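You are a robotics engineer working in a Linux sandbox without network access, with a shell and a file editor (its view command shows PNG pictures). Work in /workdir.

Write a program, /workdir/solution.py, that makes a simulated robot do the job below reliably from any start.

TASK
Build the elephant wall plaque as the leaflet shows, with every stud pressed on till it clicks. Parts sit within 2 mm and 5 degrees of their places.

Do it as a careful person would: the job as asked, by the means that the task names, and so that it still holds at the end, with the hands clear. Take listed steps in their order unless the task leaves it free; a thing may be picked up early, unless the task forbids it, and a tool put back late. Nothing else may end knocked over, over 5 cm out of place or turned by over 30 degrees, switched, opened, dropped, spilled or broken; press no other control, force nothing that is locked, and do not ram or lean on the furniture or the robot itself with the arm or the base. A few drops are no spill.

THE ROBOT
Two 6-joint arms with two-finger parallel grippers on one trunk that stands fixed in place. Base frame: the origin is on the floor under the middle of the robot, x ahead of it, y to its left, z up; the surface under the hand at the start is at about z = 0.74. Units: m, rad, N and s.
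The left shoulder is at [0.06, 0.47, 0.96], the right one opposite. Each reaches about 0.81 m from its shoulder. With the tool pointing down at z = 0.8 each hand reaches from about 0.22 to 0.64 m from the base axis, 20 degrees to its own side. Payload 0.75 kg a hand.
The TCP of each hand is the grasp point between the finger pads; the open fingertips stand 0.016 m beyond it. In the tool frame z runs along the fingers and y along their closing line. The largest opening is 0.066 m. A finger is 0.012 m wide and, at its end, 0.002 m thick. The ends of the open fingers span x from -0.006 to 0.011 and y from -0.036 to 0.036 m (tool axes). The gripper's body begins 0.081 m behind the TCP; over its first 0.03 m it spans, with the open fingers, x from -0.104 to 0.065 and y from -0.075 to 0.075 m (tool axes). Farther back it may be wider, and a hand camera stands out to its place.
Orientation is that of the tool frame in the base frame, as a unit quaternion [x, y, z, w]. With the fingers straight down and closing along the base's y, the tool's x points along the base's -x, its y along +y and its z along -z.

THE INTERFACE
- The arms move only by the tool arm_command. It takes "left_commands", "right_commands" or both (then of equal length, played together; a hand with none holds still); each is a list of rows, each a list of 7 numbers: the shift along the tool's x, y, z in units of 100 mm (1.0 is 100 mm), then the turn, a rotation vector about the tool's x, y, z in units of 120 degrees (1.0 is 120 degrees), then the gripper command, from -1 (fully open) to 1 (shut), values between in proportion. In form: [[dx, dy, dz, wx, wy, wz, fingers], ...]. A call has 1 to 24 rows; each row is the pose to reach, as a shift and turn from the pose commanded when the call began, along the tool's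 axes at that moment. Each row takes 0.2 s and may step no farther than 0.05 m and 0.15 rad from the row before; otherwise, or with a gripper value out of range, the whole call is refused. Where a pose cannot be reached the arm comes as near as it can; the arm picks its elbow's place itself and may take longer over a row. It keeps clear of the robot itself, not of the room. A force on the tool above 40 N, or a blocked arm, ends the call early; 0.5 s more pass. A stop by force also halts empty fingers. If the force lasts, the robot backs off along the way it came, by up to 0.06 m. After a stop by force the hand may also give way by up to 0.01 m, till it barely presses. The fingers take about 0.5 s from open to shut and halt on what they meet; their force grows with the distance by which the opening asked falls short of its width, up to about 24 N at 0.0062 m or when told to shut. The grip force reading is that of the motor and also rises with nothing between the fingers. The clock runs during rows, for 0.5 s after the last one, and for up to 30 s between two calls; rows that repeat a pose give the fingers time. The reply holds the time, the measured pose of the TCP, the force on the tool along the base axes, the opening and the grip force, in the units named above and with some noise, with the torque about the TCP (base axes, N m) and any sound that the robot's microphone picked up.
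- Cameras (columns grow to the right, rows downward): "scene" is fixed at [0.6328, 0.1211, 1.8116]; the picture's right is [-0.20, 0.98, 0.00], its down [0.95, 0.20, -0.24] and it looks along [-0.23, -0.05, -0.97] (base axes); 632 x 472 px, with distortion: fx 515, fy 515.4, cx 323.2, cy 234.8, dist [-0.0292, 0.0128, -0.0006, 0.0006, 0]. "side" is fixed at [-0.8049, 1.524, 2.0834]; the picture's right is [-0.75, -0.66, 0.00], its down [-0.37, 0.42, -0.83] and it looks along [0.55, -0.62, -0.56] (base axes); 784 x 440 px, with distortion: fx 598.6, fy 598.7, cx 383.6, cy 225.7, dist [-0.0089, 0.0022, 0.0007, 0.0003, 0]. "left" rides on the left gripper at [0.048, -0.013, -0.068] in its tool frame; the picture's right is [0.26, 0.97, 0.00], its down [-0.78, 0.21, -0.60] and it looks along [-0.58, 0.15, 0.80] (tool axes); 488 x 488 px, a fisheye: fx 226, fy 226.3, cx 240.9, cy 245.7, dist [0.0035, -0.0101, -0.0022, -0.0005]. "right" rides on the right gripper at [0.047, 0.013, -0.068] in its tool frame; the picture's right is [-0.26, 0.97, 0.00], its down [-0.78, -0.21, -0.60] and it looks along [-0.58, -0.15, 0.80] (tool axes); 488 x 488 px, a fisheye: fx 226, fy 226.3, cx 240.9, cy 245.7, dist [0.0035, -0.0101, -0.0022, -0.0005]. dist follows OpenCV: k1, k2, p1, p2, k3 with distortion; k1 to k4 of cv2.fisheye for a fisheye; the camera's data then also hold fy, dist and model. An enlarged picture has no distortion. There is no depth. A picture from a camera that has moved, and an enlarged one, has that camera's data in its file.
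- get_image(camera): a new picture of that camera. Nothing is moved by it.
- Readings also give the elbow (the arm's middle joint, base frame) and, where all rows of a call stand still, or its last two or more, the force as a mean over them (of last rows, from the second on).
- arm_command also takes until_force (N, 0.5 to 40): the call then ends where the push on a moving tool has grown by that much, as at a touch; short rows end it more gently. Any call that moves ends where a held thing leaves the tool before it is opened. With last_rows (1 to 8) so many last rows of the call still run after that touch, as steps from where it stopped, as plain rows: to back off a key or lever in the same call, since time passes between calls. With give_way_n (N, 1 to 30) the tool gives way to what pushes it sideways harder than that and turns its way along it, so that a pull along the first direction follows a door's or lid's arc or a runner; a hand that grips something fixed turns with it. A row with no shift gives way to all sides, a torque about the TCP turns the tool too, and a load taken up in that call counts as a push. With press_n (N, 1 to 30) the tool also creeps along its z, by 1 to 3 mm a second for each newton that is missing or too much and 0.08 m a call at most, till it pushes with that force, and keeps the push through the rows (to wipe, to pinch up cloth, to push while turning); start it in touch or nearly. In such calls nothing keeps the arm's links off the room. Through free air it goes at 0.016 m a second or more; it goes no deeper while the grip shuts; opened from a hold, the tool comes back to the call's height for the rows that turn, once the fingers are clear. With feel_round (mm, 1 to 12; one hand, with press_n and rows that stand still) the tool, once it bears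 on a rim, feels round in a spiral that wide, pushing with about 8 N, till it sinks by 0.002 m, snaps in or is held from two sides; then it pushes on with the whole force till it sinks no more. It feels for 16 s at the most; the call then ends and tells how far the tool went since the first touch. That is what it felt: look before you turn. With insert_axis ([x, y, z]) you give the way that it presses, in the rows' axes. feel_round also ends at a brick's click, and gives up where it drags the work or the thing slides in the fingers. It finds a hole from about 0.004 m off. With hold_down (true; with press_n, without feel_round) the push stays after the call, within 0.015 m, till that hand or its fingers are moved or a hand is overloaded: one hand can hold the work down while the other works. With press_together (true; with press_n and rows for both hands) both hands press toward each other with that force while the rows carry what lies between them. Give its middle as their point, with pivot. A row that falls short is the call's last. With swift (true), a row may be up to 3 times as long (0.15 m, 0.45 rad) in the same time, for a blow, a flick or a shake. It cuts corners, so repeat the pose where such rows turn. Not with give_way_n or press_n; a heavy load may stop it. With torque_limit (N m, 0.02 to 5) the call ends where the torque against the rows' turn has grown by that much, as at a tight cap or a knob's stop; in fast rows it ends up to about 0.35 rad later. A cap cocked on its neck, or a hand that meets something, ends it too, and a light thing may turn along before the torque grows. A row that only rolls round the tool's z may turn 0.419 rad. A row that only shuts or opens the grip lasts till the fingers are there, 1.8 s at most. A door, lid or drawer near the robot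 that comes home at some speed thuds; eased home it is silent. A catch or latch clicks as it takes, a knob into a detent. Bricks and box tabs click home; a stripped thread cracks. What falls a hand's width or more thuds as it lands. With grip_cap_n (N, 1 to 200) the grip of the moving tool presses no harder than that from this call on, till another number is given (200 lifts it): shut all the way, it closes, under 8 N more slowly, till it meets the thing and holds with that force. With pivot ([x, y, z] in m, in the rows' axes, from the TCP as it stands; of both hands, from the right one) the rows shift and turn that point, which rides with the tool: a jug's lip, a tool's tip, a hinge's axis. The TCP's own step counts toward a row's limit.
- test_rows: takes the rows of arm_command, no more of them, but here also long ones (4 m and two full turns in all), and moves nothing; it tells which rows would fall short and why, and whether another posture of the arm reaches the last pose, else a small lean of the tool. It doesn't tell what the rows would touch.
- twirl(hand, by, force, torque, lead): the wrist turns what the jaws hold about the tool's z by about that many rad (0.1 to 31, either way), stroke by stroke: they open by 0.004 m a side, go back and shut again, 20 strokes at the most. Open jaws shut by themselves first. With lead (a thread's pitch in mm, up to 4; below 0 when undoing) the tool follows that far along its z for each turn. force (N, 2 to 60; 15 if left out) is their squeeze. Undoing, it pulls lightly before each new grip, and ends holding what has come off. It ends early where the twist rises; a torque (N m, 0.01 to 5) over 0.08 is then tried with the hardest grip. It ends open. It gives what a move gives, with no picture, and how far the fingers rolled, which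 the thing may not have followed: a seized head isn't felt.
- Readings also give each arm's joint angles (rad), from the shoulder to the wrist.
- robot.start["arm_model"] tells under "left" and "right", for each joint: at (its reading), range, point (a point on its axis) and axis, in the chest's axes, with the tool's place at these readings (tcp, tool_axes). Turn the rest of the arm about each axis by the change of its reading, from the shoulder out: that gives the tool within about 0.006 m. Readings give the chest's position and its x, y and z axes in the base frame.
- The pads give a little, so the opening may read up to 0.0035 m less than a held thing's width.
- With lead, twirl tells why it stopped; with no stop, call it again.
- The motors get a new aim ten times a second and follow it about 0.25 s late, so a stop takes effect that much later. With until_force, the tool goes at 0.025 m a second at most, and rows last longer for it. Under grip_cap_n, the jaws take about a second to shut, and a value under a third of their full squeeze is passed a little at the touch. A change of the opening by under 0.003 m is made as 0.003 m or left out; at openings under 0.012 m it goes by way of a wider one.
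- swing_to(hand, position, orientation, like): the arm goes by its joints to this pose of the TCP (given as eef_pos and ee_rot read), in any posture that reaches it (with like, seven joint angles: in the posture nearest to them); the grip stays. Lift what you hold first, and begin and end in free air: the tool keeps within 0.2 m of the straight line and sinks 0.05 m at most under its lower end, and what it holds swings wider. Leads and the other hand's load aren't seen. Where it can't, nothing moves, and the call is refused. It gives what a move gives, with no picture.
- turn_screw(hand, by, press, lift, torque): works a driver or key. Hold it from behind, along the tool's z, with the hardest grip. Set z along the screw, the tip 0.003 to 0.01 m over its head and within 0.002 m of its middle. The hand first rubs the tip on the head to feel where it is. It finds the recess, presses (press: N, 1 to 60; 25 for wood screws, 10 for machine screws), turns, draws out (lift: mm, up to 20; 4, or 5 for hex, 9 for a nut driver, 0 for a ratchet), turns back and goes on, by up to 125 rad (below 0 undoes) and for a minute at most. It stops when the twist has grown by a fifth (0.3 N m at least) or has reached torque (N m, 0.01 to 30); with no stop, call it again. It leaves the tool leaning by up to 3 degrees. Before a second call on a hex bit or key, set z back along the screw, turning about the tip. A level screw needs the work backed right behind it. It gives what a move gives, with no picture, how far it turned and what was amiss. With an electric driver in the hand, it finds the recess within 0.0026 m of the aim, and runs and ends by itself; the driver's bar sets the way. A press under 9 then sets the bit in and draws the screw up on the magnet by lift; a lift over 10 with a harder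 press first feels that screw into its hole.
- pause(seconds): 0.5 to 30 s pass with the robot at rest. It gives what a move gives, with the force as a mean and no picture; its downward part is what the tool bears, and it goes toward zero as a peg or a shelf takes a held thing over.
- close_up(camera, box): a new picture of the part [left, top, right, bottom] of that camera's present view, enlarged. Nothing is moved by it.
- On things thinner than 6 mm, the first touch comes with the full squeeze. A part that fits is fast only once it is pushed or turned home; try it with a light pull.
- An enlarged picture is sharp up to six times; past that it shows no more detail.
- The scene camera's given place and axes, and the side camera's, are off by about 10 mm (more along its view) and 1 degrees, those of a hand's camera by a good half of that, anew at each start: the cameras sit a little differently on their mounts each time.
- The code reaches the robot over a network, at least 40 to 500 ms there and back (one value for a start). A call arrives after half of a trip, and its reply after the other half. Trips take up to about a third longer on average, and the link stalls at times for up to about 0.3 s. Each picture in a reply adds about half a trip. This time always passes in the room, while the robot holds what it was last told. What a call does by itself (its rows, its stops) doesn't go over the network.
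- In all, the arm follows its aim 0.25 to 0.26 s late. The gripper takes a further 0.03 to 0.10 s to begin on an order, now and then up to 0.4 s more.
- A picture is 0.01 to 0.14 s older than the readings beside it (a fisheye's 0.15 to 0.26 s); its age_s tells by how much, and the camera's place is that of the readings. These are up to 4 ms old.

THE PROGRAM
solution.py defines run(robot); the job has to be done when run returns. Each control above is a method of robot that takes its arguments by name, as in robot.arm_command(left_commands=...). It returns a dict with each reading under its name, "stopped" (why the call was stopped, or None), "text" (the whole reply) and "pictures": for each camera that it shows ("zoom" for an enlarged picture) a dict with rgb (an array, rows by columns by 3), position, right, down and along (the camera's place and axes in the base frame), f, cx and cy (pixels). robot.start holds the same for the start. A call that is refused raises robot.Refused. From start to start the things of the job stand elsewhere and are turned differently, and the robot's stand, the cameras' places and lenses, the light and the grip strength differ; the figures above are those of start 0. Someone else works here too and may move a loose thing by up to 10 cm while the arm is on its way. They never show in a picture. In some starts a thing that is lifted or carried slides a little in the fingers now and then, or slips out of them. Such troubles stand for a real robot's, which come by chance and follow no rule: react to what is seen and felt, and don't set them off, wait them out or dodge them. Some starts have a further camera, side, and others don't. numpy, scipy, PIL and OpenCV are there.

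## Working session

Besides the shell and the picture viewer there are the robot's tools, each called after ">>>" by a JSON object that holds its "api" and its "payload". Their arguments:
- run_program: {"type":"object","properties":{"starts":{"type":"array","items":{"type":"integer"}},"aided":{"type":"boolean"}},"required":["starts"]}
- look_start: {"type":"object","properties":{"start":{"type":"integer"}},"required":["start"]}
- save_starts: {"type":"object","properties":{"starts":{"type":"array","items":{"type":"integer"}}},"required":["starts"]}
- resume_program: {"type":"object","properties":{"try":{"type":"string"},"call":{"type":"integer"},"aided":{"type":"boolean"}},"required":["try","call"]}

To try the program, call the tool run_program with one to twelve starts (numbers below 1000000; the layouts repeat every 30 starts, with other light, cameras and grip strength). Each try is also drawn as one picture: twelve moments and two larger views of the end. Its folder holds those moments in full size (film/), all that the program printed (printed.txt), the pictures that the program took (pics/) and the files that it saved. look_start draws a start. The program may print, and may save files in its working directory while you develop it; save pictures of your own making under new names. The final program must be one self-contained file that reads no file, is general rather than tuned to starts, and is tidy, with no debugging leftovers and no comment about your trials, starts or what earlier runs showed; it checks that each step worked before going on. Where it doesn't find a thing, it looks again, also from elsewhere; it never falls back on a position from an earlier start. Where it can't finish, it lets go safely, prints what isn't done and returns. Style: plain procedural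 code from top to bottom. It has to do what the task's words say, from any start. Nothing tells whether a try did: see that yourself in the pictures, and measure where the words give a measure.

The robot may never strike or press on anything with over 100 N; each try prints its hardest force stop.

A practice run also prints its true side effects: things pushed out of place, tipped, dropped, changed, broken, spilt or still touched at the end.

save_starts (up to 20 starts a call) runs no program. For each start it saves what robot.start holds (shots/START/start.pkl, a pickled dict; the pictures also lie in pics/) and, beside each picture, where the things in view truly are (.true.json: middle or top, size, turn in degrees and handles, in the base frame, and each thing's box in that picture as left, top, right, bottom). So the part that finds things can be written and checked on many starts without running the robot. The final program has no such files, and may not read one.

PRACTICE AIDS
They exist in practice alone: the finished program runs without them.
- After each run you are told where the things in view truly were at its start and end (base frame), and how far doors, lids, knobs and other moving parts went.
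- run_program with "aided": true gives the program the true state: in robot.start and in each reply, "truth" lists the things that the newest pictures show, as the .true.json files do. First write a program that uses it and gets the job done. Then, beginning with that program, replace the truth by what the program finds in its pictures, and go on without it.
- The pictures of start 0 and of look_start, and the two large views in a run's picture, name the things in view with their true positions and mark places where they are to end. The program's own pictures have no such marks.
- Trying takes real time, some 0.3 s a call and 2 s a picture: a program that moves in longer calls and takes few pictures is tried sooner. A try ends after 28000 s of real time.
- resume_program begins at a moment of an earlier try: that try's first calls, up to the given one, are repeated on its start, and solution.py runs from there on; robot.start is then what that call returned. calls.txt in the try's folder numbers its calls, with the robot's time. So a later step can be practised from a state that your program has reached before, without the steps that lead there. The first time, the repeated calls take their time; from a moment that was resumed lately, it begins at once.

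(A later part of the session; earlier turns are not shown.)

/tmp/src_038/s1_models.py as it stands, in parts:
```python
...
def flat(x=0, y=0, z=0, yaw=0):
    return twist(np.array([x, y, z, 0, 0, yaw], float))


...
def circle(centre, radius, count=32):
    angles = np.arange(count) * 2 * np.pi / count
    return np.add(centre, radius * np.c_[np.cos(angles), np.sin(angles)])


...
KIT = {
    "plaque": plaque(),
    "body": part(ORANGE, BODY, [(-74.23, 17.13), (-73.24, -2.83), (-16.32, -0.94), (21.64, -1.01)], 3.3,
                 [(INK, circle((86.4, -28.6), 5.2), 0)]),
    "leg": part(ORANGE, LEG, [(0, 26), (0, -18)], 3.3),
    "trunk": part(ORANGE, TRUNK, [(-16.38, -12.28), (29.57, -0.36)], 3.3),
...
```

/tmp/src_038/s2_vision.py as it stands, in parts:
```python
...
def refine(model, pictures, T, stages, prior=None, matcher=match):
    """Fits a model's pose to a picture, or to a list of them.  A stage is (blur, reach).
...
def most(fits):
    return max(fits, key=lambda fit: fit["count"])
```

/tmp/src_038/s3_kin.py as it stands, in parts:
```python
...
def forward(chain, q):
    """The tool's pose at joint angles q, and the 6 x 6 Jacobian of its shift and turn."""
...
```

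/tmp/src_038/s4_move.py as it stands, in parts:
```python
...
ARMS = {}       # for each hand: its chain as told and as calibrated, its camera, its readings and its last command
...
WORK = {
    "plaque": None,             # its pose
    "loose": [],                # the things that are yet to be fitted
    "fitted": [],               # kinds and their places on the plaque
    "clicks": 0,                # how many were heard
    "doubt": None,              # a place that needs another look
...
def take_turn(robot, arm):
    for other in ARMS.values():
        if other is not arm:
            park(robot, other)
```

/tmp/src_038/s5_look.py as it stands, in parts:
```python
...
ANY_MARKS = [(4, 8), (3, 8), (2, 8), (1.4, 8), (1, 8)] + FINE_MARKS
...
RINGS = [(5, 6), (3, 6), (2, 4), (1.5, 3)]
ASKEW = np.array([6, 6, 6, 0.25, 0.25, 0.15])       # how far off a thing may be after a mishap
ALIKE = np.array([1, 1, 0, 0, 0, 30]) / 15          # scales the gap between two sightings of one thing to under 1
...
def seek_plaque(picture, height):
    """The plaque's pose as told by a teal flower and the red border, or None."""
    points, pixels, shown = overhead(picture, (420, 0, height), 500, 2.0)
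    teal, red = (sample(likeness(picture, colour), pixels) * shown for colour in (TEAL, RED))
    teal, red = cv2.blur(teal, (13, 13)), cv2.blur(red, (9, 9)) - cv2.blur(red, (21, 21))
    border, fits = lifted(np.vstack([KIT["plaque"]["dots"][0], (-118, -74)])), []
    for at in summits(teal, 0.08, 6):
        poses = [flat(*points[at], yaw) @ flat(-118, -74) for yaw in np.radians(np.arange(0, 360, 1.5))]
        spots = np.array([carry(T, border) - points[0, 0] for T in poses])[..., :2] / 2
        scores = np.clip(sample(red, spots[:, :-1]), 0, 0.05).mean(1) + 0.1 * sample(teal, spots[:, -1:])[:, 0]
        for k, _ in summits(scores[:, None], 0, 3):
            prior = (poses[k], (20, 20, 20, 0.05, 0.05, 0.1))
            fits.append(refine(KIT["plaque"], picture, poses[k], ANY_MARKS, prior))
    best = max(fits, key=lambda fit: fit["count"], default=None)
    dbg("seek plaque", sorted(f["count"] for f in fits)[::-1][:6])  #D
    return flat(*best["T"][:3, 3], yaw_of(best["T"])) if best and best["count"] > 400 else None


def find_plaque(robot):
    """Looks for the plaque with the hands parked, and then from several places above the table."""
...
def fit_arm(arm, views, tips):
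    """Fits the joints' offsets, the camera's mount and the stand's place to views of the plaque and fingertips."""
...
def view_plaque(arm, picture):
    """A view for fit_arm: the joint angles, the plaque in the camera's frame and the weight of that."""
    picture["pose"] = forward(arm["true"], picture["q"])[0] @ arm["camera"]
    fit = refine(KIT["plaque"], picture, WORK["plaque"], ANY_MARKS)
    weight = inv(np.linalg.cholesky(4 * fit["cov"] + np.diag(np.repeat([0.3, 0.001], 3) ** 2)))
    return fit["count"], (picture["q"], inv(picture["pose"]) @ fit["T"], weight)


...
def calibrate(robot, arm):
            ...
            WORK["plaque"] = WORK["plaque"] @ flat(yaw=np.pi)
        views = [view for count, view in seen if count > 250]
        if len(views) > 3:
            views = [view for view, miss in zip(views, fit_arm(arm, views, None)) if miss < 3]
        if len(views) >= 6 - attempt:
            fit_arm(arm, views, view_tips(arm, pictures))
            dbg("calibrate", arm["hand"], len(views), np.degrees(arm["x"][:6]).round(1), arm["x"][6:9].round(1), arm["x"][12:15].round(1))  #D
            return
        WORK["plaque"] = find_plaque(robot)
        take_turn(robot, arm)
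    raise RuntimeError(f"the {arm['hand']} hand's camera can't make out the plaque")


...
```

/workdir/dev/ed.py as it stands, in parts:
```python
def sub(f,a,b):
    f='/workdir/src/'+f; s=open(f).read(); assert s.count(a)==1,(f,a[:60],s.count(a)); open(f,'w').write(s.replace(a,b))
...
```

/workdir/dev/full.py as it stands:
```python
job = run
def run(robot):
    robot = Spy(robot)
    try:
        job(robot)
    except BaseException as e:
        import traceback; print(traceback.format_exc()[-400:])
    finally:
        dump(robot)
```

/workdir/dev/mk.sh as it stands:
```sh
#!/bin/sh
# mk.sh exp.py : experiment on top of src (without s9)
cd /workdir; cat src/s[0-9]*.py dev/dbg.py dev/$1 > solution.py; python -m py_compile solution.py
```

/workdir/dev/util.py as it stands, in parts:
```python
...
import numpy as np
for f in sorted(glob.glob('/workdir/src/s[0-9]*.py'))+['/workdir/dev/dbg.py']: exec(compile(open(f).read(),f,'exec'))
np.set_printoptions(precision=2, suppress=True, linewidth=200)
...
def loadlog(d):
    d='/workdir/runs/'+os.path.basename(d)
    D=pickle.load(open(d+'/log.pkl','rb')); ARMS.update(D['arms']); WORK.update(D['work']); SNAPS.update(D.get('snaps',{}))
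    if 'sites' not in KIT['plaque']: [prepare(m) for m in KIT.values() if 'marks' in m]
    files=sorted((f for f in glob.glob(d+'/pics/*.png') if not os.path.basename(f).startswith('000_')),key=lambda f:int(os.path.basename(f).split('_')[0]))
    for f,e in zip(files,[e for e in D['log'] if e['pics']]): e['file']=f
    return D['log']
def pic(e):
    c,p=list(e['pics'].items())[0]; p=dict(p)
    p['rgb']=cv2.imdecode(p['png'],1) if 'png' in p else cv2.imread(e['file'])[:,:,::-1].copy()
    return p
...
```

```bash
cd /workdir; cat runs/040_start26/dbg.txt | cut -c1-200 | head -40; cat dev/dbg.py
```

```text
[4] seek plaque [820, 731, 331, 228, 143, 143]
[22] flip 6114 5249
[22] calibrate left 8 [ 0.5  0.4 -0.6  0.6 -1.6  0.1] [  6.2  -1.1 -11.6] [  3.2   8.7 -12. ]
[30] survey left 200 ear0.90 hea0.85 clo0.60
[38] survey left 340 bod1.09 tru0.92 ear0.90 hea0.85 clo0.60
[46] survey left 480 bod1.09 tru0.92 ear0.90 hea0.85 clo0.60
[50] TIME 48 cpu 17 mem 307
[64] flip 2863 2109
[67] seek plaque [820, 735, 314, 304, 128, 111]
[85] flip 2298 1761
[88] seek plaque [832, 744, 301, 209, 122, 117]
[100] TIME 96 cpu 26 mem 307
[106] flip 1764 1481
[109] seek plaque [825, 741, 310, 305, 133, 121]
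[110] TIME 106 cpu 28 mem 307


# ---- debugging aids (stripped from the final build)
import pickle, time, resource
np.set_printoptions(precision=2, suppress=True, linewidth=200)
TRACE, LOG, DBG, SNAPS, RECENT, BEGUN = [], [], [], {}, [], time.time()
LIMIT = 6000
def dbg(*a):
    DBG.append("[%d] " % len(LOG) + " ".join(str(x) for x in a))
def slim(p):
    return {k: v for k, v in p.items() if isinstance(k, str) and k != "rgb"}
class Spy:
    def __init__(s, robot): s.robot = robot; s.start = robot.start; s.Refused = robot.Refused
    def __getattr__(s, name):
        def f(**k):
            if time.time() - BEGUN > LIMIT: raise KeyboardInterrupt("time limit")
            r = getattr(s.robot, name)(**k)
            LOG.append({"name": name, "args": k, "reply": {a: b for a, b in r.items() if a not in ("pictures", "text")}, "pics": dict(r.get("pictures") or {}),
                        "plaque": WORK["plaque"], "q": {h: (a["q"], a.get("aim")) for h, a in ARMS.items()}})
            if LOG[-1]["pics"]: RECENT.append(LOG[-1])
            while len(RECENT) > 4:
                e = RECENT.pop(0); e["pics"] = {c: slim(p) for c, p in e["pics"].items()}
            if len(LOG) % 50 == 0:
                dbg("TIME %.0f cpu %.0f mem %d" % (time.time() - BEGUN, time.process_time(), resource.getrusage(0).ru_maxrss // 1024))
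                open("dbg.txt", "w").write("\n".join(DBG) + "\n")
            return r
        return f
def dump(robot):
    for e in RECENT: e["pics"] = {c: slim(p) for c, p in e["pics"].items()}
    arms = {h: dict(a, lens=slim(a["lens"])) for h, a in ARMS.items()}
    dbg("TIME %.0f cpu %.0f mem %d" % (time.time() - BEGUN, time.process_time(), resource.getrusage(0).ru_maxrss // 1024))
    pickle.dump({"log": LOG, "arms": arms, "work": WORK, "snaps": SNAPS}, open("log.pkl", "wb"))
    open("dbg.txt", "w").write("\n".join(DBG) + "\n")
def deg(T):
    v = untwist(T); v[3:] = np.degrees(v[3:]); return v.round(1)
def snapshot():
    SNAPS[len(LOG)] = pickle.dumps(({h: dict(a, lens=slim(a["lens"])) for h, a in ARMS.items()}, WORK))
def restore(text):
    import base64
    arms, work = pickle.loads(base64.b64decode(text)); ARMS.update(arms); WORK.update(work)
    for m in KIT.values():
        if "marks" in m: prepare(m)
```

```bash
cd /workdir; cat > /tmp/t5.py <<'EOF'
import sys; sys.path.insert(0,'/workdir/dev')
from util import *
def vp_old(arm,picture):
    return view_plaque(arm,picture)
def vp_new(arm,picture,R=20,N=6,need=0.5):
    picture["pose"] = forward(arm["true"], picture["q"])[0] @ arm["camera"]
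    fit = refine(KIT["plaque"], picture, WORK["plaque"], ANY_MARKS)
    n=0
    for spot in np.vstack([circle((0,0),R,N),circle((0,0),2*R,2*N)]):
        if fit["share"]<need:
            n+=1
            start=WORK["plaque"]@flat(*spot)
            fit=most([fit,refine(KIT["plaque"],picture,start,ANY_MARKS,(start,(20,20,20,.05,.05,.1)))])
    weight = inv(np.linalg.cholesky(4 * fit["cov"] + np.diag(np.repeat([0.3, 0.001], 3) ** 2)))
    INFO.append((fit['share'],n))
    return fit["count"], (picture["q"], inv(picture["pose"]) @ fit["T"], weight)
INFO=[]
for run in sys.argv[1:]:
    L=loadlog(run)
    for hand in ('left','right'):
        es=[e for e in L if hand in e['pics'] and e['plaque'] is not None][:8]
        for vp in (vp_old,vp_new):
            arm=dict(ARMS[hand]); arm['true'],arm['camera']=arm['told'],arm['mount']
            WORK['plaque']=es[0]['plaque']; views=[]; out=[]; INFO.clear(); t=time.time()
            for e in es:
                p=pic(e); c,v=vp(arm,p); out.append(c)
                if c>250: views.append(v); fit_arm(arm,views,None)
            print(run,hand,vp.__name__,out,' '.join('%.2f/%d'%i for i in INFO),'%.1fs'%(time.time()-t))
EOF
python /tmp/t5.py 040_start26 038_start100 038_start101 038_start102 037_start76
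```

```text
040_start26 left vp_old [855, 774, 771, 819, 798, 673, 712, 712]  2.3s
040_start26 left vp_new [855, 774, 771, 819, 798, 673, 712, 712] 0.90/0 0.79/0 0.82/0 0.85/0 0.92/0 0.72/0 0.75/0 0.73/0 2.4s
040_start26 right vp_old [366, 368, 400, 262, 380, 296, 424, 465]  2.7s
040_start26 right vp_new [633, 723, 890, 798, 864, 618, 777, 665] 0.67/1 0.74/0 0.94/0 0.84/0 0.89/0 0.72/0 0.82/0 0.69/0 2.7s
038_start100 left vp_old [759, 836, 50, 137, 113, 85, 176, 83]  0.6s
038_start100 left vp_new [759, 836, 86, 152, 113, 193, 235, 150] 0.80/0 0.85/0 0.09/18 0.16/18 0.15/18 0.20/18 0.25/18 0.16/18 3.8s
038_start100 right vp_old [362, 239, 741, 870, 666, 826, 841, 744]  2.3s
038_start100 right vp_new [796, 801, 741, 870, 666, 826, 841, 744] 0.85/1 0.84/0 0.77/0 0.89/0 0.92/0 0.84/0 0.88/0 0.74/0 2.5s
038_start101 left vp_old [805, 775, 799, 831, 688, 746, 797, 874]  2.0s
038_start101 left vp_new [805, 775, 799, 831, 688, 746, 797, 874] 0.85/0 0.80/0 0.84/0 0.84/0 0.94/0 0.77/0 0.84/0 0.89/0 2.0s
038_start101 right vp_old [796, 834, 743, 766, 755, 831, 738, 758]  2.3s
038_start101 right vp_new [796, 834, 743, 766, 755, 831, 738, 758] 0.85/0 0.85/0 0.78/0 0.80/0 0.94/0 0.85/0 0.78/0 0.77/0 2.3s
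038_start102 left vp_old [833, 806, 754, 802, 713, 792, 704, 741]  2.5s
038_start102 left vp_new [833, 806, 754, 802, 713, 792, 704, 741] 0.89/0 0.83/0 0.79/0 0.85/0 0.95/0 0.78/0 0.74/0 0.82/0 2.4s
038_start102 right vp_old [820, 763, 794, 814, 654, 840, 703, 914]  2.8s
038_start102 right vp_new [820, 763, 794, 814, 654, 840, 703, 914] 0.88/0 0.80/0 0.84/0 0.85/0 0.92/0 0.85/0 0.74/0 0.91/0 2.8s
037_start76 left vp_old [769, 733, 763, 831, 715, 815, 753, 756]  2.5s
037_start76 left vp_new [769, 733, 763, 831, 715, 815, 753, 756] 0.82/0 0.78/0 0.80/0 0.88/0 0.94/0 0.82/0 0.80/0 0.76/0 2.4s
037_start76 right vp_old [723, 776, 861, 818, 782, 762, 735, 875]  2.4s
037_start76 right vp_new [723, 776, 861, 818, 782, 762, 735, 875] 0.76/0 0.82/0 0.91/0 0.86/0 0.92/0 0.77/0 0.77/0 0.88/0 2.4s
```

```bash
cd /workdir/dev; cat > e_.py <<'EOF'
from ed import *
sub('s5_look.py','''    fit = refine(KIT["plaque"], picture, WORK["plaque"], ANY_MARKS)
    weight =''','''    fit = refine(KIT["plaque"], picture, WORK["plaque"], ANY_MARKS)
    for spot in np.vstack([circle((0, 0), 20, 6), circle((0, 0), 40, 12)]):
        if fit["share"] < 0.6:
            start = WORK["plaque"] @ flat(*spot)
            fit = most([fit, refine(KIT["plaque"], picture, start, ANY_MARKS, (start, ROUGHLY))])
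    weight =''')
sub('s5_look.py','''            prior = (poses[k], (20, 20, 20, 0.05, 0.05, 0.1))
            fits.append(refine(KIT["plaque"], picture, poses[k], ANY_MARKS, prior))
''','''            fits.append(refine(KIT["plaque"], picture, poses[k], ANY_MARKS, (poses[k], ROUGHLY)))
''')
sub('s5_look.py','''ASKEW = np''','''ROUGHLY = (20, 20, 20, 0.05, 0.05, 0.1)             # how far off a first guess at the plaque may be
ASKEW = np''')
sub('s5_look.py','''        WORK["plaque"] = find_plaque(robot)
        take_turn(robot, arm)
    raise''','''        arm["true"], arm["camera"] = arm["told"], arm["mount"]
        WORK["plaque"] = find_plaque(robot)
        take_turn(robot, arm)
    raise''')
EOF
cat ed.py; python e_.py; cd ..; grep -n "ROUGHLY" src/*.py; cat src/s4_move.py | sed -n 49,330p
```

```text
def sub(f,a,b):
    f='/workdir/src/'+f; s=open(f).read(); assert s.count(a)==1,(f,a[:60],s.count(a)); open(f,'w').write(s.replace(a,b))
def fun(f,name,new):
    import re
    f='/workdir/src/'+f; s=open(f).read(); m=re.search(r'^def %s\(.*?(?=^\S|\Z)'%name,s.replace('def %s('%name,'def %s('%name),re.S|re.M)
    i=s.index('def %s('%name); m=re.search(r'\n+(?=\S)|\n*\Z',s[i+4:]); j=i+4+m.start()
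    open(f,'w').write(s[:i]+new.strip('\n')+s[j:] if new.strip() else s[:i]+s[j:].lstrip('\n'))
src/s5_look.py:11:ROUGHLY = (20, 20, 20, 0.05, 0.05, 0.1)             # how far off a first guess at the plaque may be
src/s5_look.py:65:            fits.append(refine(KIT["plaque"], picture, poses[k], ANY_MARKS, (poses[k], ROUGHLY)))
src/s5_look.py:116:            fit = most([fit, refine(KIT["plaque"], picture, start, ANY_MARKS, (start, ROUGHLY))])
def tool(arm):
    return forward(arm["true"], arm["q"])[0]


def sag(arm, q):
    """How far each joint's command has to lie beyond q for the arm's weight, and how far for its friction."""
    lever = -forward(arm["told"], q)[1][2, 1] / 500
    return (np.array([0, 9.8 - 29.4 * lever, -9, 0, 0, 0]) / 1000,
            np.array([5.5, 15.2 * lever - 2.8, 7, 2, 2.5, 4.5]) / 1000)


def play(robot, arm, aims):
    """Sends joint commands as rows, split where a step would be too long.  Returns the last reply."""
    path = [arm["aim"]]
    for aim in aims:
        step = gap(forward(arm["told"], path[-1])[0], forward(arm["told"], aim)[0])
        path += list(np.linspace(path[-1], aim, int(max(norm(step[:3]) / 42, norm(step[3:]) / 0.135)) + 2)[1:])
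    for first in range(1, len(path), 24):
        base = inv(forward(arm["told"], arm["aim"])[0])
        steps = [untwist(base @ forward(arm["told"], aim)[0]) for aim in path[first:first + 24]]
        rows = [np.r_[v[:3] / 100, v[3:] / np.radians(120), 1 - arm["opening"] / 33] for v in steps]
        reply = robot.arm_command(**{arm["hand"] + "_commands": np.round(rows, 5).tolist()})
        note(reply)
        arm["aim"] = arm["q"] if reply["stopped"] else path[first:first + 24][-1]
        if any("out of reach" in key for key in reply):
            arm["aim"], reply = arm["q"] + sag(arm, arm["q"])[0], dict(reply, stopped="it is out of reach")
        if reply["stopped"]:
            dbg("STOPPED", reply["stopped"])  #D
            break
    return reply


def move(robot, arm, *goals, rest=3):
    """Takes the tool along straight lines through these poses, and lets it come to rest."""
    path, aims = [arm["q"]], []
    for goal in goals:
        path += line(arm["true"], path[-1], goal)
    for before, q in zip(path, path[1:]):
        arm["way"] = np.clip(arm["way"] + (q - before) / 0.002, -1, 1)
        weight, friction = sag(arm, q)
        aims.append(q + weight + arm["way"] * friction)
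    stopped = play(robot, arm, aims + aims[-1:] * rest)["stopped"]
    if stopped or np.abs(arm["q"] - path[-1]).max() > 0.3:
        raise RuntimeError(f"the {arm['hand']} arm didn't get to its goal ({stopped or 'it went astray'})")
    if rest:
        weight, friction = sag(arm, arm["q"])
        slack = np.clip(arm["aim"] - arm["q"] - weight, -friction - 0.008, friction + 0.008)
        arm["aim"] = arm["q"] + weight + 0.6 * slack + 0.4 * arm["way"] * friction


def nudge(robot, arm, shift):
    """Shifts the command without any turn, which the arm follows most truly."""
    count = int(norm(shift) / 8) + 1
    start = forward(arm["told"], arm["aim"])[0]
    shift = start[:3, :3] @ forward(arm["true"], arm["aim"])[0][:3, :3].T @ shift
    aims = [solve(arm["told"], flat(*shift * (k + 1) / count) @ start, arm["aim"]) for k in range(count)]
    return play(robot, arm, aims + aims[-1:])


def ease(robot, arm):
    """Takes the push off whatever the tool bears on."""
    play(robot, arm, [arm["q"] + sag(arm, arm["q"])[0]] * 2)


def grip(robot, arm, opening):
    arm["opening"] = np.clip(opening, 0, 66)
    return play(robot, arm, [arm["aim"]] * 3)


def sink(robot, arm, goal, point, gates, room, force=7, skid=np.inf):
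    """Lowers the tool to goal, or till the push reads force (N) or makes it skid.  Returns the height that is left.

    It steers a point that rides with the tool.  A gate is a height at which something could be met;
    there the point has to be in line to within room."""
    waits = []
    for _ in range(48):
        T, jacobian = forward(arm["true"], arm["q"])
        miss = carry(goal, point) - carry(T, point)
        height, miss = -miss[2], miss * [1, 1, 0]
        TRACE.append("%.1f/%.1f/%.0f" % (height, norm(miss), arm["push"]))  #D
        if height < 0.7 or arm["push"] > force + max(0, stretch(arm["true"], T) - 520) / 25:
            break
        if arm["push"] > 5.5 and norm(miss) > skid and height < max(gates):
            break
        if gates and height < max(gates) - 2:
            miss = miss * max(0, 1 - 0.4 / (norm(miss) + 1e-9))
        gate = max([gate for gate in gates if gate < height + 1], default=None)
        if gate is None:
            drop = min(height + 0.3, np.clip(stretch(arm["true"], T) / 70, 3.5, 7) if arm["push"] < 5 else 3)
        elif height > gate + 5:
            drop = min(height - gate - 3.5, 7)
        elif norm(miss) > room and waits.count(gate) < 9:
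            drop, waits = 0.4 * (height > gate + 1.6), waits + [gate]
        else:
            drop = min(max(height - gate, 0) + 3, height + 0.3)
        across = jacobian[:3, 0] / norm(jacobian[:3, 0])
        shift = np.clip(0.45 * miss, -3, 3) - [0, 0, drop]
        if abs(miss @ across) > 0.25:
            way = np.sign(miss @ across)
            shift += (way - arm["way"][0]) * 0.0039 * jacobian[:3, 0]
            arm["way"][0] = way
        if nudge(robot, arm, shift)["stopped"]:
            raise RuntimeError(f"the {arm['hand']} arm was stopped on its way down")
    dbg("sink s%.0f" % stretch(arm["true"], tool(arm)), " ".join(TRACE)); TRACE.clear()  #D
    return height


def bearing_on(arm, point, forces):
    """How far beyond its place each soft joint has to be commanded for these forces at a point of the tool."""
    T, jacobian = forward(arm["true"], arm["q"])
    return np.asarray(forces) @ (jacobian[:3] + np.cross(jacobian[3:].T, T[:3, :3] @ point).T) / STIFFNESS


def wriggle(robot, arm, point):
    """Bears lightly on a point of the tool and leans to all sides, so that a hole slips over its pin's bevel."""
    slack = arm["q"] + sag(arm, arm["q"])[0]
    leans = np.vstack([circle((0, 0), 1.6, 14), np.zeros((2, 2))])
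    before = carry(tool(arm), point)  #D
    play(robot, arm, list(slack + bearing_on(arm, point, lifted(leans, -10))))
    dbg("wriggle", carry(tool(arm), point) - before, arm["push"])  #D


def press(robot, arm, point, force, depth):
    """Pushes a point of the tool straight down, harder each time, till a click, this force (N) or this depth."""
    clicks, start, slack, sunk = WORK["clicks"], tool(arm), arm["aim"] - arm["q"], 0
    for push in np.arange(4, force + 8, 4):
        aim = solve(arm["true"], raised(start, -sunk), arm["q"]) + slack + bearing_on(arm, point, (0, 0, -push))
        reply = play(robot, arm, [aim] * 2)
        sunk = carry(start, point)[2] - carry(tool(arm), point)[2]
        TRACE.append("%.1f(%.1f,%.1f)%.0fN" % (sunk, *(carry(tool(arm), point) - carry(start, point))[:2], arm["push"]))  #D
        if reply["stopped"] or WORK["clicks"] > clicks or arm["push"] > force or sunk > depth:
            break
    dbg("press", " ".join(TRACE)); TRACE.clear()  #D
    ease(robot, arm)


def drag(robot, arm, shift):
    """Moves the tool level in small steps, with whatever it bears on.  Stops if it jams."""
    goal = flat(*shift, -0.3) @ tool(arm)
    for _ in range(24):
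        miss = gap(tool(arm), goal)[:3]
        TRACE.append("%s%.0f" % (miss.round(), arm["push"]))  #D
        done = miss[:2] @ shift < 2 * norm(shift) or arm["push"] > 21
        if done or nudge(robot, arm, np.clip(0.7 * miss, -4, 4))["stopped"]:
            break
    dbg("drag", " ".join(TRACE)); TRACE.clear()  #D


def travel(robot, arm, goal, rest=3):
    """Goes up, across and down to goal.  A wide turn is made over the near half of the table."""
    start, stops = tool(arm), []
    wide = norm(gap(start, goal)[3:]) > 0.5
    for T in (start, goal):
        T = raised(T, max(0, WORK["plaque"][2, 3] + 62 - carry(T, TIP)[2]))
        stops.append([T, flat(x=(np.clip(T[0, 3], 285, WORK["plaque"][0, 3] - 20) - T[0, 3]) * wide) @ T])
    way = [start] + stops[0] + stops[1][::-1] + [goal]
    move(robot, arm, *[T for before, T in zip(way, way[1:]) if T is goal or norm(gap(before, T)) > 2], rest=rest)


def flipped(arm):
    return arm["q"][4] < 0 or abs(arm["q"][3]) > 2 or tool(arm)[2, 2] > -0.4


def park(robot, arm):
    """Takes a hand up and back to its own side, out of the other's way.  A wrist that has flipped is swung back."""
    home = leaning(arm["told"]["points"][1] * [1, 0.9, 0] + [240, 0, 950])
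    if flipped(arm):
        nudge(robot, arm, np.array([0, 0, 100]))
        note(robot.swing_to(hand=arm["hand"], position=(home[:3, 3] / 1000).tolist(), orientation=[0, 1, 0, 0],
                            like=np.insert(posture(arm["told"], home), 2, 0).tolist()))
        arm["aim"] = posture(arm["told"], home)
    elif norm(gap(tool(arm), home)[:3]) > 30:
        if WORK["plaque"] is None:
            move(robot, arm, home, rest=0)
        else:
            travel(robot, arm, home, rest=0)


def take_turn(robot, arm):
    for other in ARMS.values():
        if other is not arm:
            park(robot, other)
```

```bash
cd /workdir; sh dev/mk.sh full.py; ls runs/039_start29 runs/039_start29/film; cat runs/039_start29/printed.txt | head -20; cat runs/039_start24/printed.txt; rm -rf runs/037_*; df -h . | tail -1
```

```text
runs/039_start29:
calls.txt
film
film.png
pics
printed.txt
solution.py

runs/039_start29/film:
00_0s.png
01_57s.png
02_110s.png
03_186s.png
04_288s.png
05_439s.png
06_712s.png
07_890s.png
08_1101s.png
09_1353s.png
10_1664s.png
11_2031s.png
Trying again: the yellow stud sits too badly in the fingers.
Trying again: the fingers don't get down beside the yellow stud.
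Trying again: the fingers don't get down beside the yellow stud.
Trying again: the fingers don't get down beside the yellow stud.
Trying again: the fingers don't get down beside the yellow stud.
Trying again: the fingers don't get down beside the yellow stud.
Trying again: the yellow stud sits too badly in the fingers.
Trying again: a tray's rim is in the way beside the yellow stud.
The plaque is built.
Trying again: the right arm didn't get to its goal (stopped in row 5 (right hand): the held thing left the tool; the commanded pose is now the measured one).
The plaque is built.
/dev/vda        252G  4.3G   77G   6% /
```

>>> {"api": "run_program", "payload": {"starts": [26,29]}}

```text
start 26: the program ran to its end; ended at 1922 s after 1477 calls; force stops 0; side effects: none; picture: runs/041_start26/film.png
truly, at the start (base frame, m): elephant plaque middle [0.497, 0.063, 0.765], turned 85.0 degrees; elephant body middle [0.346, 0.432, 0.75], turned -101.0 degrees; elephant trunk middle [0.456, 0.473, 0.75], turned -101.0 degrees; red howdah middle [0.558, -0.182, 0.75], turned -90.0 degrees; elephant head middle [0.432, 0.352, 0.75], turned -101.0 degrees; saddle cloth middle [0.574, 0.447, 0.75], turned 92.0 degrees; elephant ear middle [0.554, 0.36, 0.75], turned 164.0 degrees; elephant leg middle [0.362, -0.165, 0.75], turned -90.0 degrees; elephant leg middle [0.362, -0.221, 0.75], turned -90.0 degrees; elephant leg middle [0.362, -0.277, 0.75], turned -90.0 degrees; elephant leg middle [0.362, -0.333, 0.75], turned -90.0 degrees; mirror stud middle [0.475, -0.148, 0.75], turned -49.0 degrees; mirror stud middle [0.545, -0.274, 0.75], turned 40.0 degrees; mirror stud middle [0.505, -0.207, 0.75], turned -170.0 degrees; mirror stud middle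 [0.486, -0.298, 0.75], turned -90.0 degrees; mirror stud middle [0.486, -0.34, 0.75], turned -90.0 degrees
truly, at the end (base frame, m): elephant plaque middle [0.462, 0.059, 0.765], turned 88.0 degrees; elephant body middle [0.457, 0.098, 0.758], turned 88.0 degrees; elephant trunk middle [0.433, -0.038, 0.758], turned 88.0 degrees; red howdah middle [0.399, 0.1, 0.758], turned 88.0 degrees; elephant head middle [0.443, 0.005, 0.768], turned 88.0 degrees; saddle cloth middle [0.45, 0.099, 0.768], turned 88.0 degrees; elephant ear middle [0.447, 0.027, 0.778], turned 88.0 degrees; elephant leg middle [0.508, 0.029, 0.758], turned 79.0 degrees; elephant leg middle [0.51, 0.07, 0.758], turned 86.0 degrees; elephant leg middle [0.51, 0.153, 0.758], turned 99.0 degrees; elephant leg middle [0.511, 0.114, 0.758], turned 90.0 degrees; mirror stud middle [0.399, 0.1, 0.769], turned 176.0 degrees; mirror stud middle [0.437, 0.022, 0.789], turned 85.0 degrees; mirror stud middle [0.457, 0.117, 0.779], turned -78.0 degrees; mirror stud middle [0.456, 0.079, 0.779], turned -11.0 degrees; mirror stud middle [0.445, -0.054, 0.769], turned -89.0 degrees
Trying again: the yellow stud sits too badly in the fingers.
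The plaque is built.

start 29: the program ran to its end; ended at 1676 s after 1293 calls; force stops 1, the hardest at 40 N; side effects: none; picture: runs/041_start29/film.png
truly, at the start (base frame, m): elephant plaque middle [0.502, 0.013, 0.765], turned -103.0 degrees; elephant body middle [0.366, 0.362, 0.75], turned -97.0 degrees; elephant trunk middle [0.473, 0.412, 0.75], turned -97.0 degrees; red howdah middle [0.599, -0.232, 0.75], turned -87.0 degrees; elephant head middle [0.458, 0.289, 0.75], turned -97.0 degrees; saddle cloth middle [0.577, 0.395, 0.75], turned -97.0 degrees; elephant ear middle [0.585, 0.298, 0.75], turned -145.0 degrees; elephant leg middle [0.403, -0.223, 0.75], turned -87.0 degrees; elephant leg middle [0.406, -0.279, 0.75], turned -87.0 degrees; elephant leg middle [0.408, -0.335, 0.75], turned -87.0 degrees; elephant leg middle [0.411, -0.391, 0.75], turned -87.0 degrees; mirror stud middle [0.48, -0.219, 0.75], turned 56.0 degrees; mirror stud middle [0.529, -0.263, 0.75], turned -87.0 degrees; mirror stud middle [0.599, -0.317, 0.75], turned 21.0 degrees; mirror stud middle [0.533, -0.351, 0.75], turned -87.0 degrees; mirror stud middle [0.534, -0.393, 0.75], turned -87.0 degrees
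truly, at the end (base frame, m): elephant plaque middle [0.47, 0.015, 0.765], turned -105.0 degrees; elephant body middle [0.466, -0.023, 0.758], turned -105.0 degrees; elephant trunk middle [0.52, 0.103, 0.758], turned -105.0 degrees; red howdah middle [0.522, -0.039, 0.758], turned -105.0 degrees; elephant head middle [0.5, 0.064, 0.768], turned -105.0 degrees; saddle cloth middle [0.472, -0.026, 0.768], turned -105.0 degrees; elephant ear middle [0.491, 0.043, 0.778], turned -105.0 degrees; elephant leg middle [0.41, -0.026, 0.758], turned -103.0 degrees; elephant leg middle [0.432, 0.056, 0.758], turned -114.0 degrees; elephant leg middle [0.42, 0.016, 0.758], turned -107.0 degrees; elephant leg middle [0.401, -0.065, 0.758], turned -95.0 degrees; mirror stud middle [0.522, -0.039, 0.769], turned 43.0 degrees; mirror stud middle [0.47, -0.006, 0.779], turned 9.0 degrees; mirror stud middle [0.461, -0.043, 0.779], turned 1.0 degrees; mirror stud middle [0.503, 0.046, 0.789], turned -143.0 degrees; mirror stud middle [0.512, 0.122, 0.769], turned 60.0 degrees
Trying again: the howdah sits too badly in the fingers.
Trying again: a tray's rim is in the way beside the yellow stud.
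The plaque is built.
```

View /workdir/runs/041_start26/film.png

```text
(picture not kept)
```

```bash
cd /workdir; cat src/s7_work.py | grep -v '#D$' | sed -n 1,330p
```

```text
# ---------------------------------------------------------------- finding things again

def look_at(robot, point, arms, shun=None):
    """Brings one of these arms' cameras over a point, turned away from the pose shun.  Returns that arm."""
    poses, costs = [], []
    for yaw in np.radians(np.arange(0, 360, 30)):
        for lean in (-0.35, 0, 0.35):
            for slant in (0.25, 0.55):
                turn, ray = leaning((0, 0, 0), yaw, lean)[:3, :3], np.array([-np.sin(slant), 0, np.cos(slant)])
                poses.append(pose(turn, point - turn @ ([48, 0, -68] + 220 * ray)))
                sameness = 0 if shun is None else turn[:, 1] @ shun[:3, 1]
                costs.append(20 * (1 + (turn @ ray)[2]) + 2 * slant + 4 * sameness)
    poses = np.array(poses)
    costs = np.array([costs + reach_costs(arm, poses, 0.3) for arm in arms])
    which, best = np.unravel_index(costs.argmin(), costs.shape)
    take_turn(robot, arms[which])
    travel(robot, arms[which], drawn_in(arms[which]["true"], poses[best]))
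    return arms[which]


def forget(*things):
    WORK["loose"] = [other for other in WORK["loose"] if not any(other is thing for thing in things)]


def look_round(robot, point):
    """Looks anew at the things round a point, and from a second side if any are missing."""
    forget(*[thing for thing in WORK["loose"] if norm(thing["T"][:2, 3] - point[:2]) < 60])
    point, shun = np.r_[point[:2], WORK["plaque"][2, 3]], None
    for _ in range(2):
        if any(lacking(kind) for kind in KIT):
            arm = look_at(robot, point, list(ARMS.values()), shun)
            grip(robot, arm, 66)
            search(robot, arm, [kind for kind in KIT if lacking(kind)], point, 190)
            shun = tool(arm)


def refind_plaque(robot, arm):
    """Measures the plaque from high above, wherever it has got to."""
    shun = None
    if arm["thing"] is None:
        grip(robot, arm, 66)
    for _ in range(3):
        look_at(robot, WORK["plaque"][:3, 3], [arm], shun)
        picture, shun = shoot(robot, arm), tool(arm)
        found = seek_plaque(picture, WORK["plaque"][2, 3])
        if found is not None:
            yaw = yaw_of(inv(WORK["plaque"]) @ found)
            WORK["plaque"] = WORK["plaque"] @ flat(*(inv(WORK["plaque"]) @ found)[:2, 3], 0, np.arctan(np.tan(yaw)))
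        if watch_plaque(picture):
            return
    raise RuntimeError("the plaque isn't to be seen")


def choose(robot, kind):
    """The loose thing of this kind to take next.  If none is known, the table is searched."""
    for x, strips in ((420, (200, 340, 480)), (560, (120, 270, 420)), (300, (0, 170, 340)), (480, (0, 270, 560))):
        for arm in ARMS.values():
            if not known(kind):
                grip(robot, arm, 66)
                survey(robot, arm, strips, x)
    things = [thing for thing in WORK["loose"] if thing["kind"] in (kind, OVER + kind)]
    if not things:
        WORK["loose"] = []
        raise RuntimeError(f"no {kind} is to be seen")
    return max(things, key=lambda thing: (thing["merit"] > WELL_SEEN, on_plaque(thing), thing["merit"]))


def on_plaque(thing):
    return (np.abs(carry(inv(WORK["plaque"]), thing["T"][:3, 3])[:2]) < KIT["plaque"]["line"].max(0)).all()


# ---------------------------------------------------------------- handling

LYING = (6, 6, 2, 0.01, 0.01, 0.15)         # how far a thing may be from where it was seen before
HELD = (4, 4, 2, 0.08, 0.08, 0.12)          # how far it may have shifted in the fingers
PLACED = (1.5, 1.5, 6, 0.06, 0.06, 0.04)    # how far it may be from its seat on the pins
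LEEWAY = 34                                 # how far the plaque may be slid


def room_for(T, width, thing):
    """How much wider than a thing the fingers may open with the tool at T."""
    return 2 * np.clip(elbow_room(T[None], np.array([width]), obstacles(thing))[0] - 1.5, 2, 9)


def mind_rim(picture, thing, index):
    """Makes the grasps dearer where a tray's rim is in the fingers' way.  Returns the room that one of them has."""
    poses, widths, _ = grasps(thing["kind"])
    room = elbow_room(thing["T"] @ poses, widths, rim_near(picture, thing))
    if room[index] < 4 and "rim" not in thing:
        thing["rim"] = np.maximum(7 - room, 0) ** 2 / 4
        raise RuntimeError(f"a tray's rim is in the way beside the {thing['kind']}")
    return room[index]


def distrust(thing):
    """Strikes a thing off the list, and asks for another look at where it seemed to be."""
    forget(thing)
    WORK["missed"].append(thing)
    WORK["doubt"] = thing["T"][:3, 3]


def find_again(robot, arm, picture, thing):
    """Measures a loose thing from close by.  One that is already fitted doesn't count."""
    seen = measure(robot, arm, picture, thing["kind"], thing["T"], LYING)
    if seen is None or any(norm(gap(other["T"], seen)[:3]) < 6 for other in fitted()):
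        distrust(thing)
        raise RuntimeError(f"the {thing['kind']} isn't where it was")
    thing["T"] = seen


def pick_up(robot, arm, thing, index):
    """Takes a loose thing by one of its grasps and lifts it."""
    kind, (poses, widths, _) = thing["kind"], grasps(thing["kind"])
    grasp, width = poses[index], widths[index]
    alike = norm(poses[:, :2, 3] - grasp[:2, 3], axis=1) / 8 + 3 * (1 - np.abs(poses[:, :2, 1] @ grasp[:2, 1])) < 1
    SHUNNED[kind, arm["hand"]] = SHUNNED.get((kind, arm["hand"]), 0) + 2 * alike
    take_turn(robot, arm)
    arm["opening"] = min(66, width + room_for(thing["T"] @ grasp, width, thing))
    travel(robot, arm, raised(thing["T"] @ grasp, 38))
    for height in (16, 0):
        picture = shoot(robot, arm)
        find_again(robot, arm, picture, thing)
        if height:
            if not on_plaque(thing):
                arm["opening"] = min(arm["opening"], width + 2 * max(4, mind_rim(picture, thing, index) - 1.5))
            move(robot, arm, raised(thing["T"] @ grasp, height))
    WORK["doubt"] = thing["T"][:3, 3]
    left = sink(robot, arm, thing["T"] @ grasp, TIP, [9], 1.5)
    if left > 3:
        raise RuntimeError(f"the fingers don't get down beside the {kind}")
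    grip(robot, arm, 0)
    if not -4.5 < arm["width"] - width < 3:
        grip(robot, arm, width + 10)
        raise RuntimeError(f"the fingers have missed the {kind}")
    arm["load"], arm["thing"] = inv(tool(arm)) @ thing["T"], thing
    WORK["doubt"] = None
    thing.pop("rim", None)
    if not on_plaque(thing):
        WORK["vacant"].append(thing["T"][:2, 3])
    move(robot, arm, raised(tool(arm), 30))
    watch_load(robot, arm, shoot(robot, arm))


def pull_out(robot, thing):
    """Pulls a part away from the robot's stand with a fingertip in its middle hole, and a little back for room."""
    holes, corner = KIT[thing["kind"]]["holes"], TIP + [-4, 0, 0]
    hole, hook = lifted(holes[norm(holes, axis=1).argmin()]), leaning((-1, 0, 0), 0, LEANS[0]) @ flat(*-corner)
    arm = ARMS["left" if thing["T"][1, 3] > 0 else "right"]
    take_turn(robot, arm)
    arm["opening"] = 66
    travel(robot, arm, raised(flat(*carry(thing["T"], hole)) @ hook, 35))
    find_again(robot, arm, shoot(robot, arm), thing)
    goal, arm["opening"] = flat(*carry(thing["T"], hole)) @ hook, 0
    WORK["doubt"] = thing["T"][:3, 3]
    move(robot, arm, raised(goal, 12))
    sink(robot, arm, raised(goal, -2.5), corner, [3.5], 1, 6.5)
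    drag(robot, arm, (np.clip(282 - thing["T"][0, 3], 30, 60), 0))
    drag(robot, arm, (-12, 0))
    ease(robot, arm)
    move(robot, arm, raised(tool(arm), 45))
    forget(*[other for other in WORK["loose"] if norm(other["T"][:2, 3] - thing["T"][:2, 3]) < 150])
    WORK["doubt"] = None
    look_round(robot, thing["T"][:3, 3] + [80, 0, 0])


def tipping_pose(arm):
    """The pose in which a hand leans nearly level, with its load just over a free spot of the table."""
    points, poses, options = obstacles(arm["thing"]), [], []
    for yaw in np.radians(np.arange(0, 360, 10)):
        T = leaning((0, 0, 0), yaw, np.radians(80))
        held = carry(T @ arm["load"], KIT[arm["thing"]["kind"]]["rims"].reshape(-1, 3))
        height = WORK["plaque"][2, 3] + 6 - min(held[:, 2].min(), carry(T, BULK)[:, 2].min())
        poses.append(flat(*-held[:, :2].mean(0), height) @ T)
    around = np.vstack([(0, 0), circle((0, 0), 45, 8), circle((0, 0), 90, 8)])
    for spot in WORK["vacant"]:
        for shift in np.vstack([lifted(around), lifted(around, 14)]):
            ends, free = flat(*lifted(spot) + shift) @ poses, norm(points[:, :2] - spot - shift[:2], axis=1).min()
            costs = reach_costs(arm, ends, 0.3) + norm(shift * [1, 1, 3]) / 20 + (max(0, 60 - free) / 15) ** 2
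            costs[elbow_room(ends, np.zeros(len(ends)), points) < 0] = np.inf
            if np.isfinite(costs.min()):
                options.append((costs.min(), ends[costs.argmin()]))
    if not options:
        raise RuntimeError(f"there is no room to turn the {arm['thing']['kind']}")
    return min(options, key=lambda option: option[0])[1]


def turn_over(robot, thing):
    """Takes an overturned part with the hand leaning far, tips it well past upright and lets it topple face up."""
    costs = np.array([taking_costs(arm, thing, obstacles(thing)) for arm in ARMS.values()])
    which, index = np.unravel_index(costs.argmin(), costs.shape)
    arm = list(ARMS.values())[which]
    if not np.isfinite(costs.min()):
        distrust(thing)
        raise RuntimeError(f"no hand can take the {thing['kind']}")
    pick_up(robot, arm, thing, index)
    end = tipping_pose(arm)
    above = leaning(end[:3, 3] + [0, 0, 70], np.arctan2(-end[0, 1], end[1, 1]))
    travel(robot, arm, above, rest=0)
    move(robot, arm, raised(end, 40), end)
    grip(robot, arm, 66)
    WORK["doubt"], arm["load"], arm["thing"] = end[:3, 3], None, None
    forget(thing)
    move(robot, arm, raised(end @ flat(z=-40), 20), raised(end @ flat(z=-40), 70), above)
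    clear_up(robot)


def watch_load(robot, arm, picture):
    """Measures how the held thing sits in the fingers."""
    kind = arm["thing"]["kind"]
    seen = measure(robot, arm, picture, kind, tool(arm) @ arm["load"], HELD) if arm["width"] > 6 else None
    if seen is None:
        raise RuntimeError(f"the {kind} has slipped")
    arm["load"] = inv(tool(arm)) @ seen


def overhang(arm):
    """How far the fingertips stand out below the held thing's foot."""
    corners = TIP + [(x, side * arm["width"] / 2, 0) for x in (-4, 6.5) for side in (1, -1)]
    return max(0, -carry(inv(arm["load"]), corners)[:, 2].min() - KIT[arm["thing"]["kind"]]["thick"])


def easiest(arm, places):
    """Of several places on the plaque for the held thing, the easiest one for the hand."""
    poses = WORK["plaque"] @ np.array(places) @ inv(arm["load"])
    costs = reach_costs(arm, poses, 1)
    near = np.argsort(costs)[:60]
    room = np.array([elbow_room(poses[[k]], np.array([arm["width"]]), obstacles(arm["thing"]))[0] for k in near])
    roll = np.array([posture(arm["true"], poses[k])[5] for k in near])
    costs = costs[near] + (np.maximum(10 - room, 0) / 3) ** 2 + 0.1 * roll ** 2
    return places[near[costs.argmin()]], costs.min()


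def line_up(robot, arm, place, spread):
    """Looks at the plaque and at the held thing.  Returns the tool's pose that puts the thing at its place."""
    picture = shoot(robot, arm)
    if not watch_plaque(picture, spread) and spread > 2:
        here = tool(arm)
        refind_plaque(robot, arm)
        travel(robot, arm, here)
        picture = shoot(robot, arm)
    watch_load(robot, arm, picture)
    return WORK["plaque"] @ place @ inv(arm["load"])


def let_go(robot, arm, height=32):
    """Opens the fingers a little and lifts them clear."""
    thing = arm["thing"]
    ease(robot, arm)
    thing["T"] = tool(arm) @ arm["load"]
    grip(robot, arm, arm["width"] + 1 + min(9, room_for(tool(arm), arm["width"] + 1, thing)))
    arm["load"] = arm["thing"] = None
    move(robot, arm, raised(tool(arm), height))


def lay_down(robot, arm, places):
    """Lays the held thing on the plaque, to be taken up anew, or else back where it was taken."""
    thing = arm["thing"]
    places = [place for place in places if all(norm(place[:2, 3] - spot) > 25 for spot in WORK["tried"])]
    place, cost = easiest(arm, places) if places else (None, np.inf)
    if not np.isfinite(cost):
        place = inv(WORK["plaque"]) @ thing["T"]
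    WORK["tried"].append(place[:2, 3])
    travel(robot, arm, raised(WORK["plaque"] @ place @ inv(arm["load"]), 45))
    picture = shoot(robot, arm)
    watch_plaque(picture, 2)
    seen = measure(robot, arm, picture, thing["kind"], tool(arm) @ arm["load"], HELD)
    if seen is not None:
        arm["load"] = inv(tool(arm)) @ seen
    goal = raised(WORK["plaque"] @ place @ inv(arm["load"]), overhang(arm))
    move(robot, arm, raised(goal, 14))
    if sink(robot, arm, goal, arm["load"][:3, 3], [1], 2.5) > 5 and len(WORK["tried"]) < 4:
        raise RuntimeError(f"the {thing['kind']} can't be laid down there")
    WORK["tried"].clear()
    let_go(robot, arm)
    thing["T"] = flat(*thing["T"][:2, 3], (WORK["plaque"] @ place)[2, 3], yaw_of(thing["T"]))


def hole_heights(kind, T, place):
    """How far each hole of a thing at T is above its seat, and how far off its pin."""
    holes = lifted(KIT[kind]["holes"], -KIT[kind]["thick"])
    misses = carry(inv(WORK["plaque"]) @ T, holes) - carry(place, holes)
    return misses[:, 2], norm(misses[:, :2], axis=1)


def put_on(robot, arm, place, pins):
    """Lowers the held thing over its pins, as far as it slides."""
    kind = arm["thing"]["kind"]
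    model, foot = KIT[kind], place[2, 3] - KIT[kind]["thick"]
    enough, seat, skid, slant = (1.5, 0, np.inf, 0.025) if "marks" in model else (2, 1.2, 1.4, 0.045)
    gates = np.array([PINS[pin][2] - foot for pin in pins])
    lead = lifted(np.average(model["holes"], 0, gates ** 4), -model["thick"])
    travel(robot, arm, raised(WORK["plaque"] @ place @ inv(arm["load"]), max(gates.max() + 14, 55 - foot)))
    goal, height = line_up(robot, arm, place, 4), gates.max() + 7
    for offset in ((0, 0), (0, 0), (0, 0), (0.7, 0), (-0.4, 0.6), (-0.4, -0.6)):
        if overhang(arm) > gates.min() - 3.5 or not np.isfinite(reach_costs(arm, goal[None], 1, 0)[0]):
            raise RuntimeError(f"the {kind} sits too badly in the fingers")
        for _ in range(3):
            rising = tool(arm)[2, 3] < goal[2, 3] + height + 4
            move(robot, arm, *[raised(goal, height + 6)] * int(rising), raised(goal, height))
            goal = line_up(robot, arm, place, 1)
            turn = gap(tool(arm), goal)[3:]
            if norm(turn[:2]) < slant and abs(turn[2]) * np.ptp(model["holes"], axis=0).max() < 0.8:
                break
        descent = flat(*offset, seat) @ goal, carry(arm["load"], lead), list(gates - seat), 0.6, 8, skid
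        left = sink(robot, arm, *descent)
        if np.abs(left + seat - gates + 0.9).min() < 1.3:
            wriggle(robot, arm, descent[1])
            left = sink(robot, arm, *descent)
        if left < enough and hole_heights(kind, tool(arm) @ arm["load"], place)[1].max() < skid + 0.6:
            return
        ease(robot, arm)
        goal = line_up(robot, arm, place, 1.5)
        heights, misses = hole_heights(kind, tool(arm) @ arm["load"], place)
        if (heights.max() < enough + 1 or (heights < gates - 3).all()) and misses.max() < skid:
            return
        height = gates.max() + 6 if "radius" in model else min(heights.max(), gates.max()) + 6
    raise RuntimeError(f"the {kind} doesn't go on its pins")


def push_on(robot, arm, thing, near, force, depth):
    """Pushes a thing down with a corner of the shut fingertips, as near to a point of its top as there is room."""
    model = KIT[thing["kind"]]
    if "marks" in model:
        spots = np.mgrid[-90:90:4, -40:40:4].reshape(2, -1).T
        spots = spots[[depth_in(model["edge"], spot) > 4.5 for spot in spots]]
    else:
        spots = near[None] / max(1, norm(near) / (model["radius"] - 3))
    spots = carry(thing["T"], lifted(spots[np.argsort(norm(spots - near, axis=1))[:30]]))
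```

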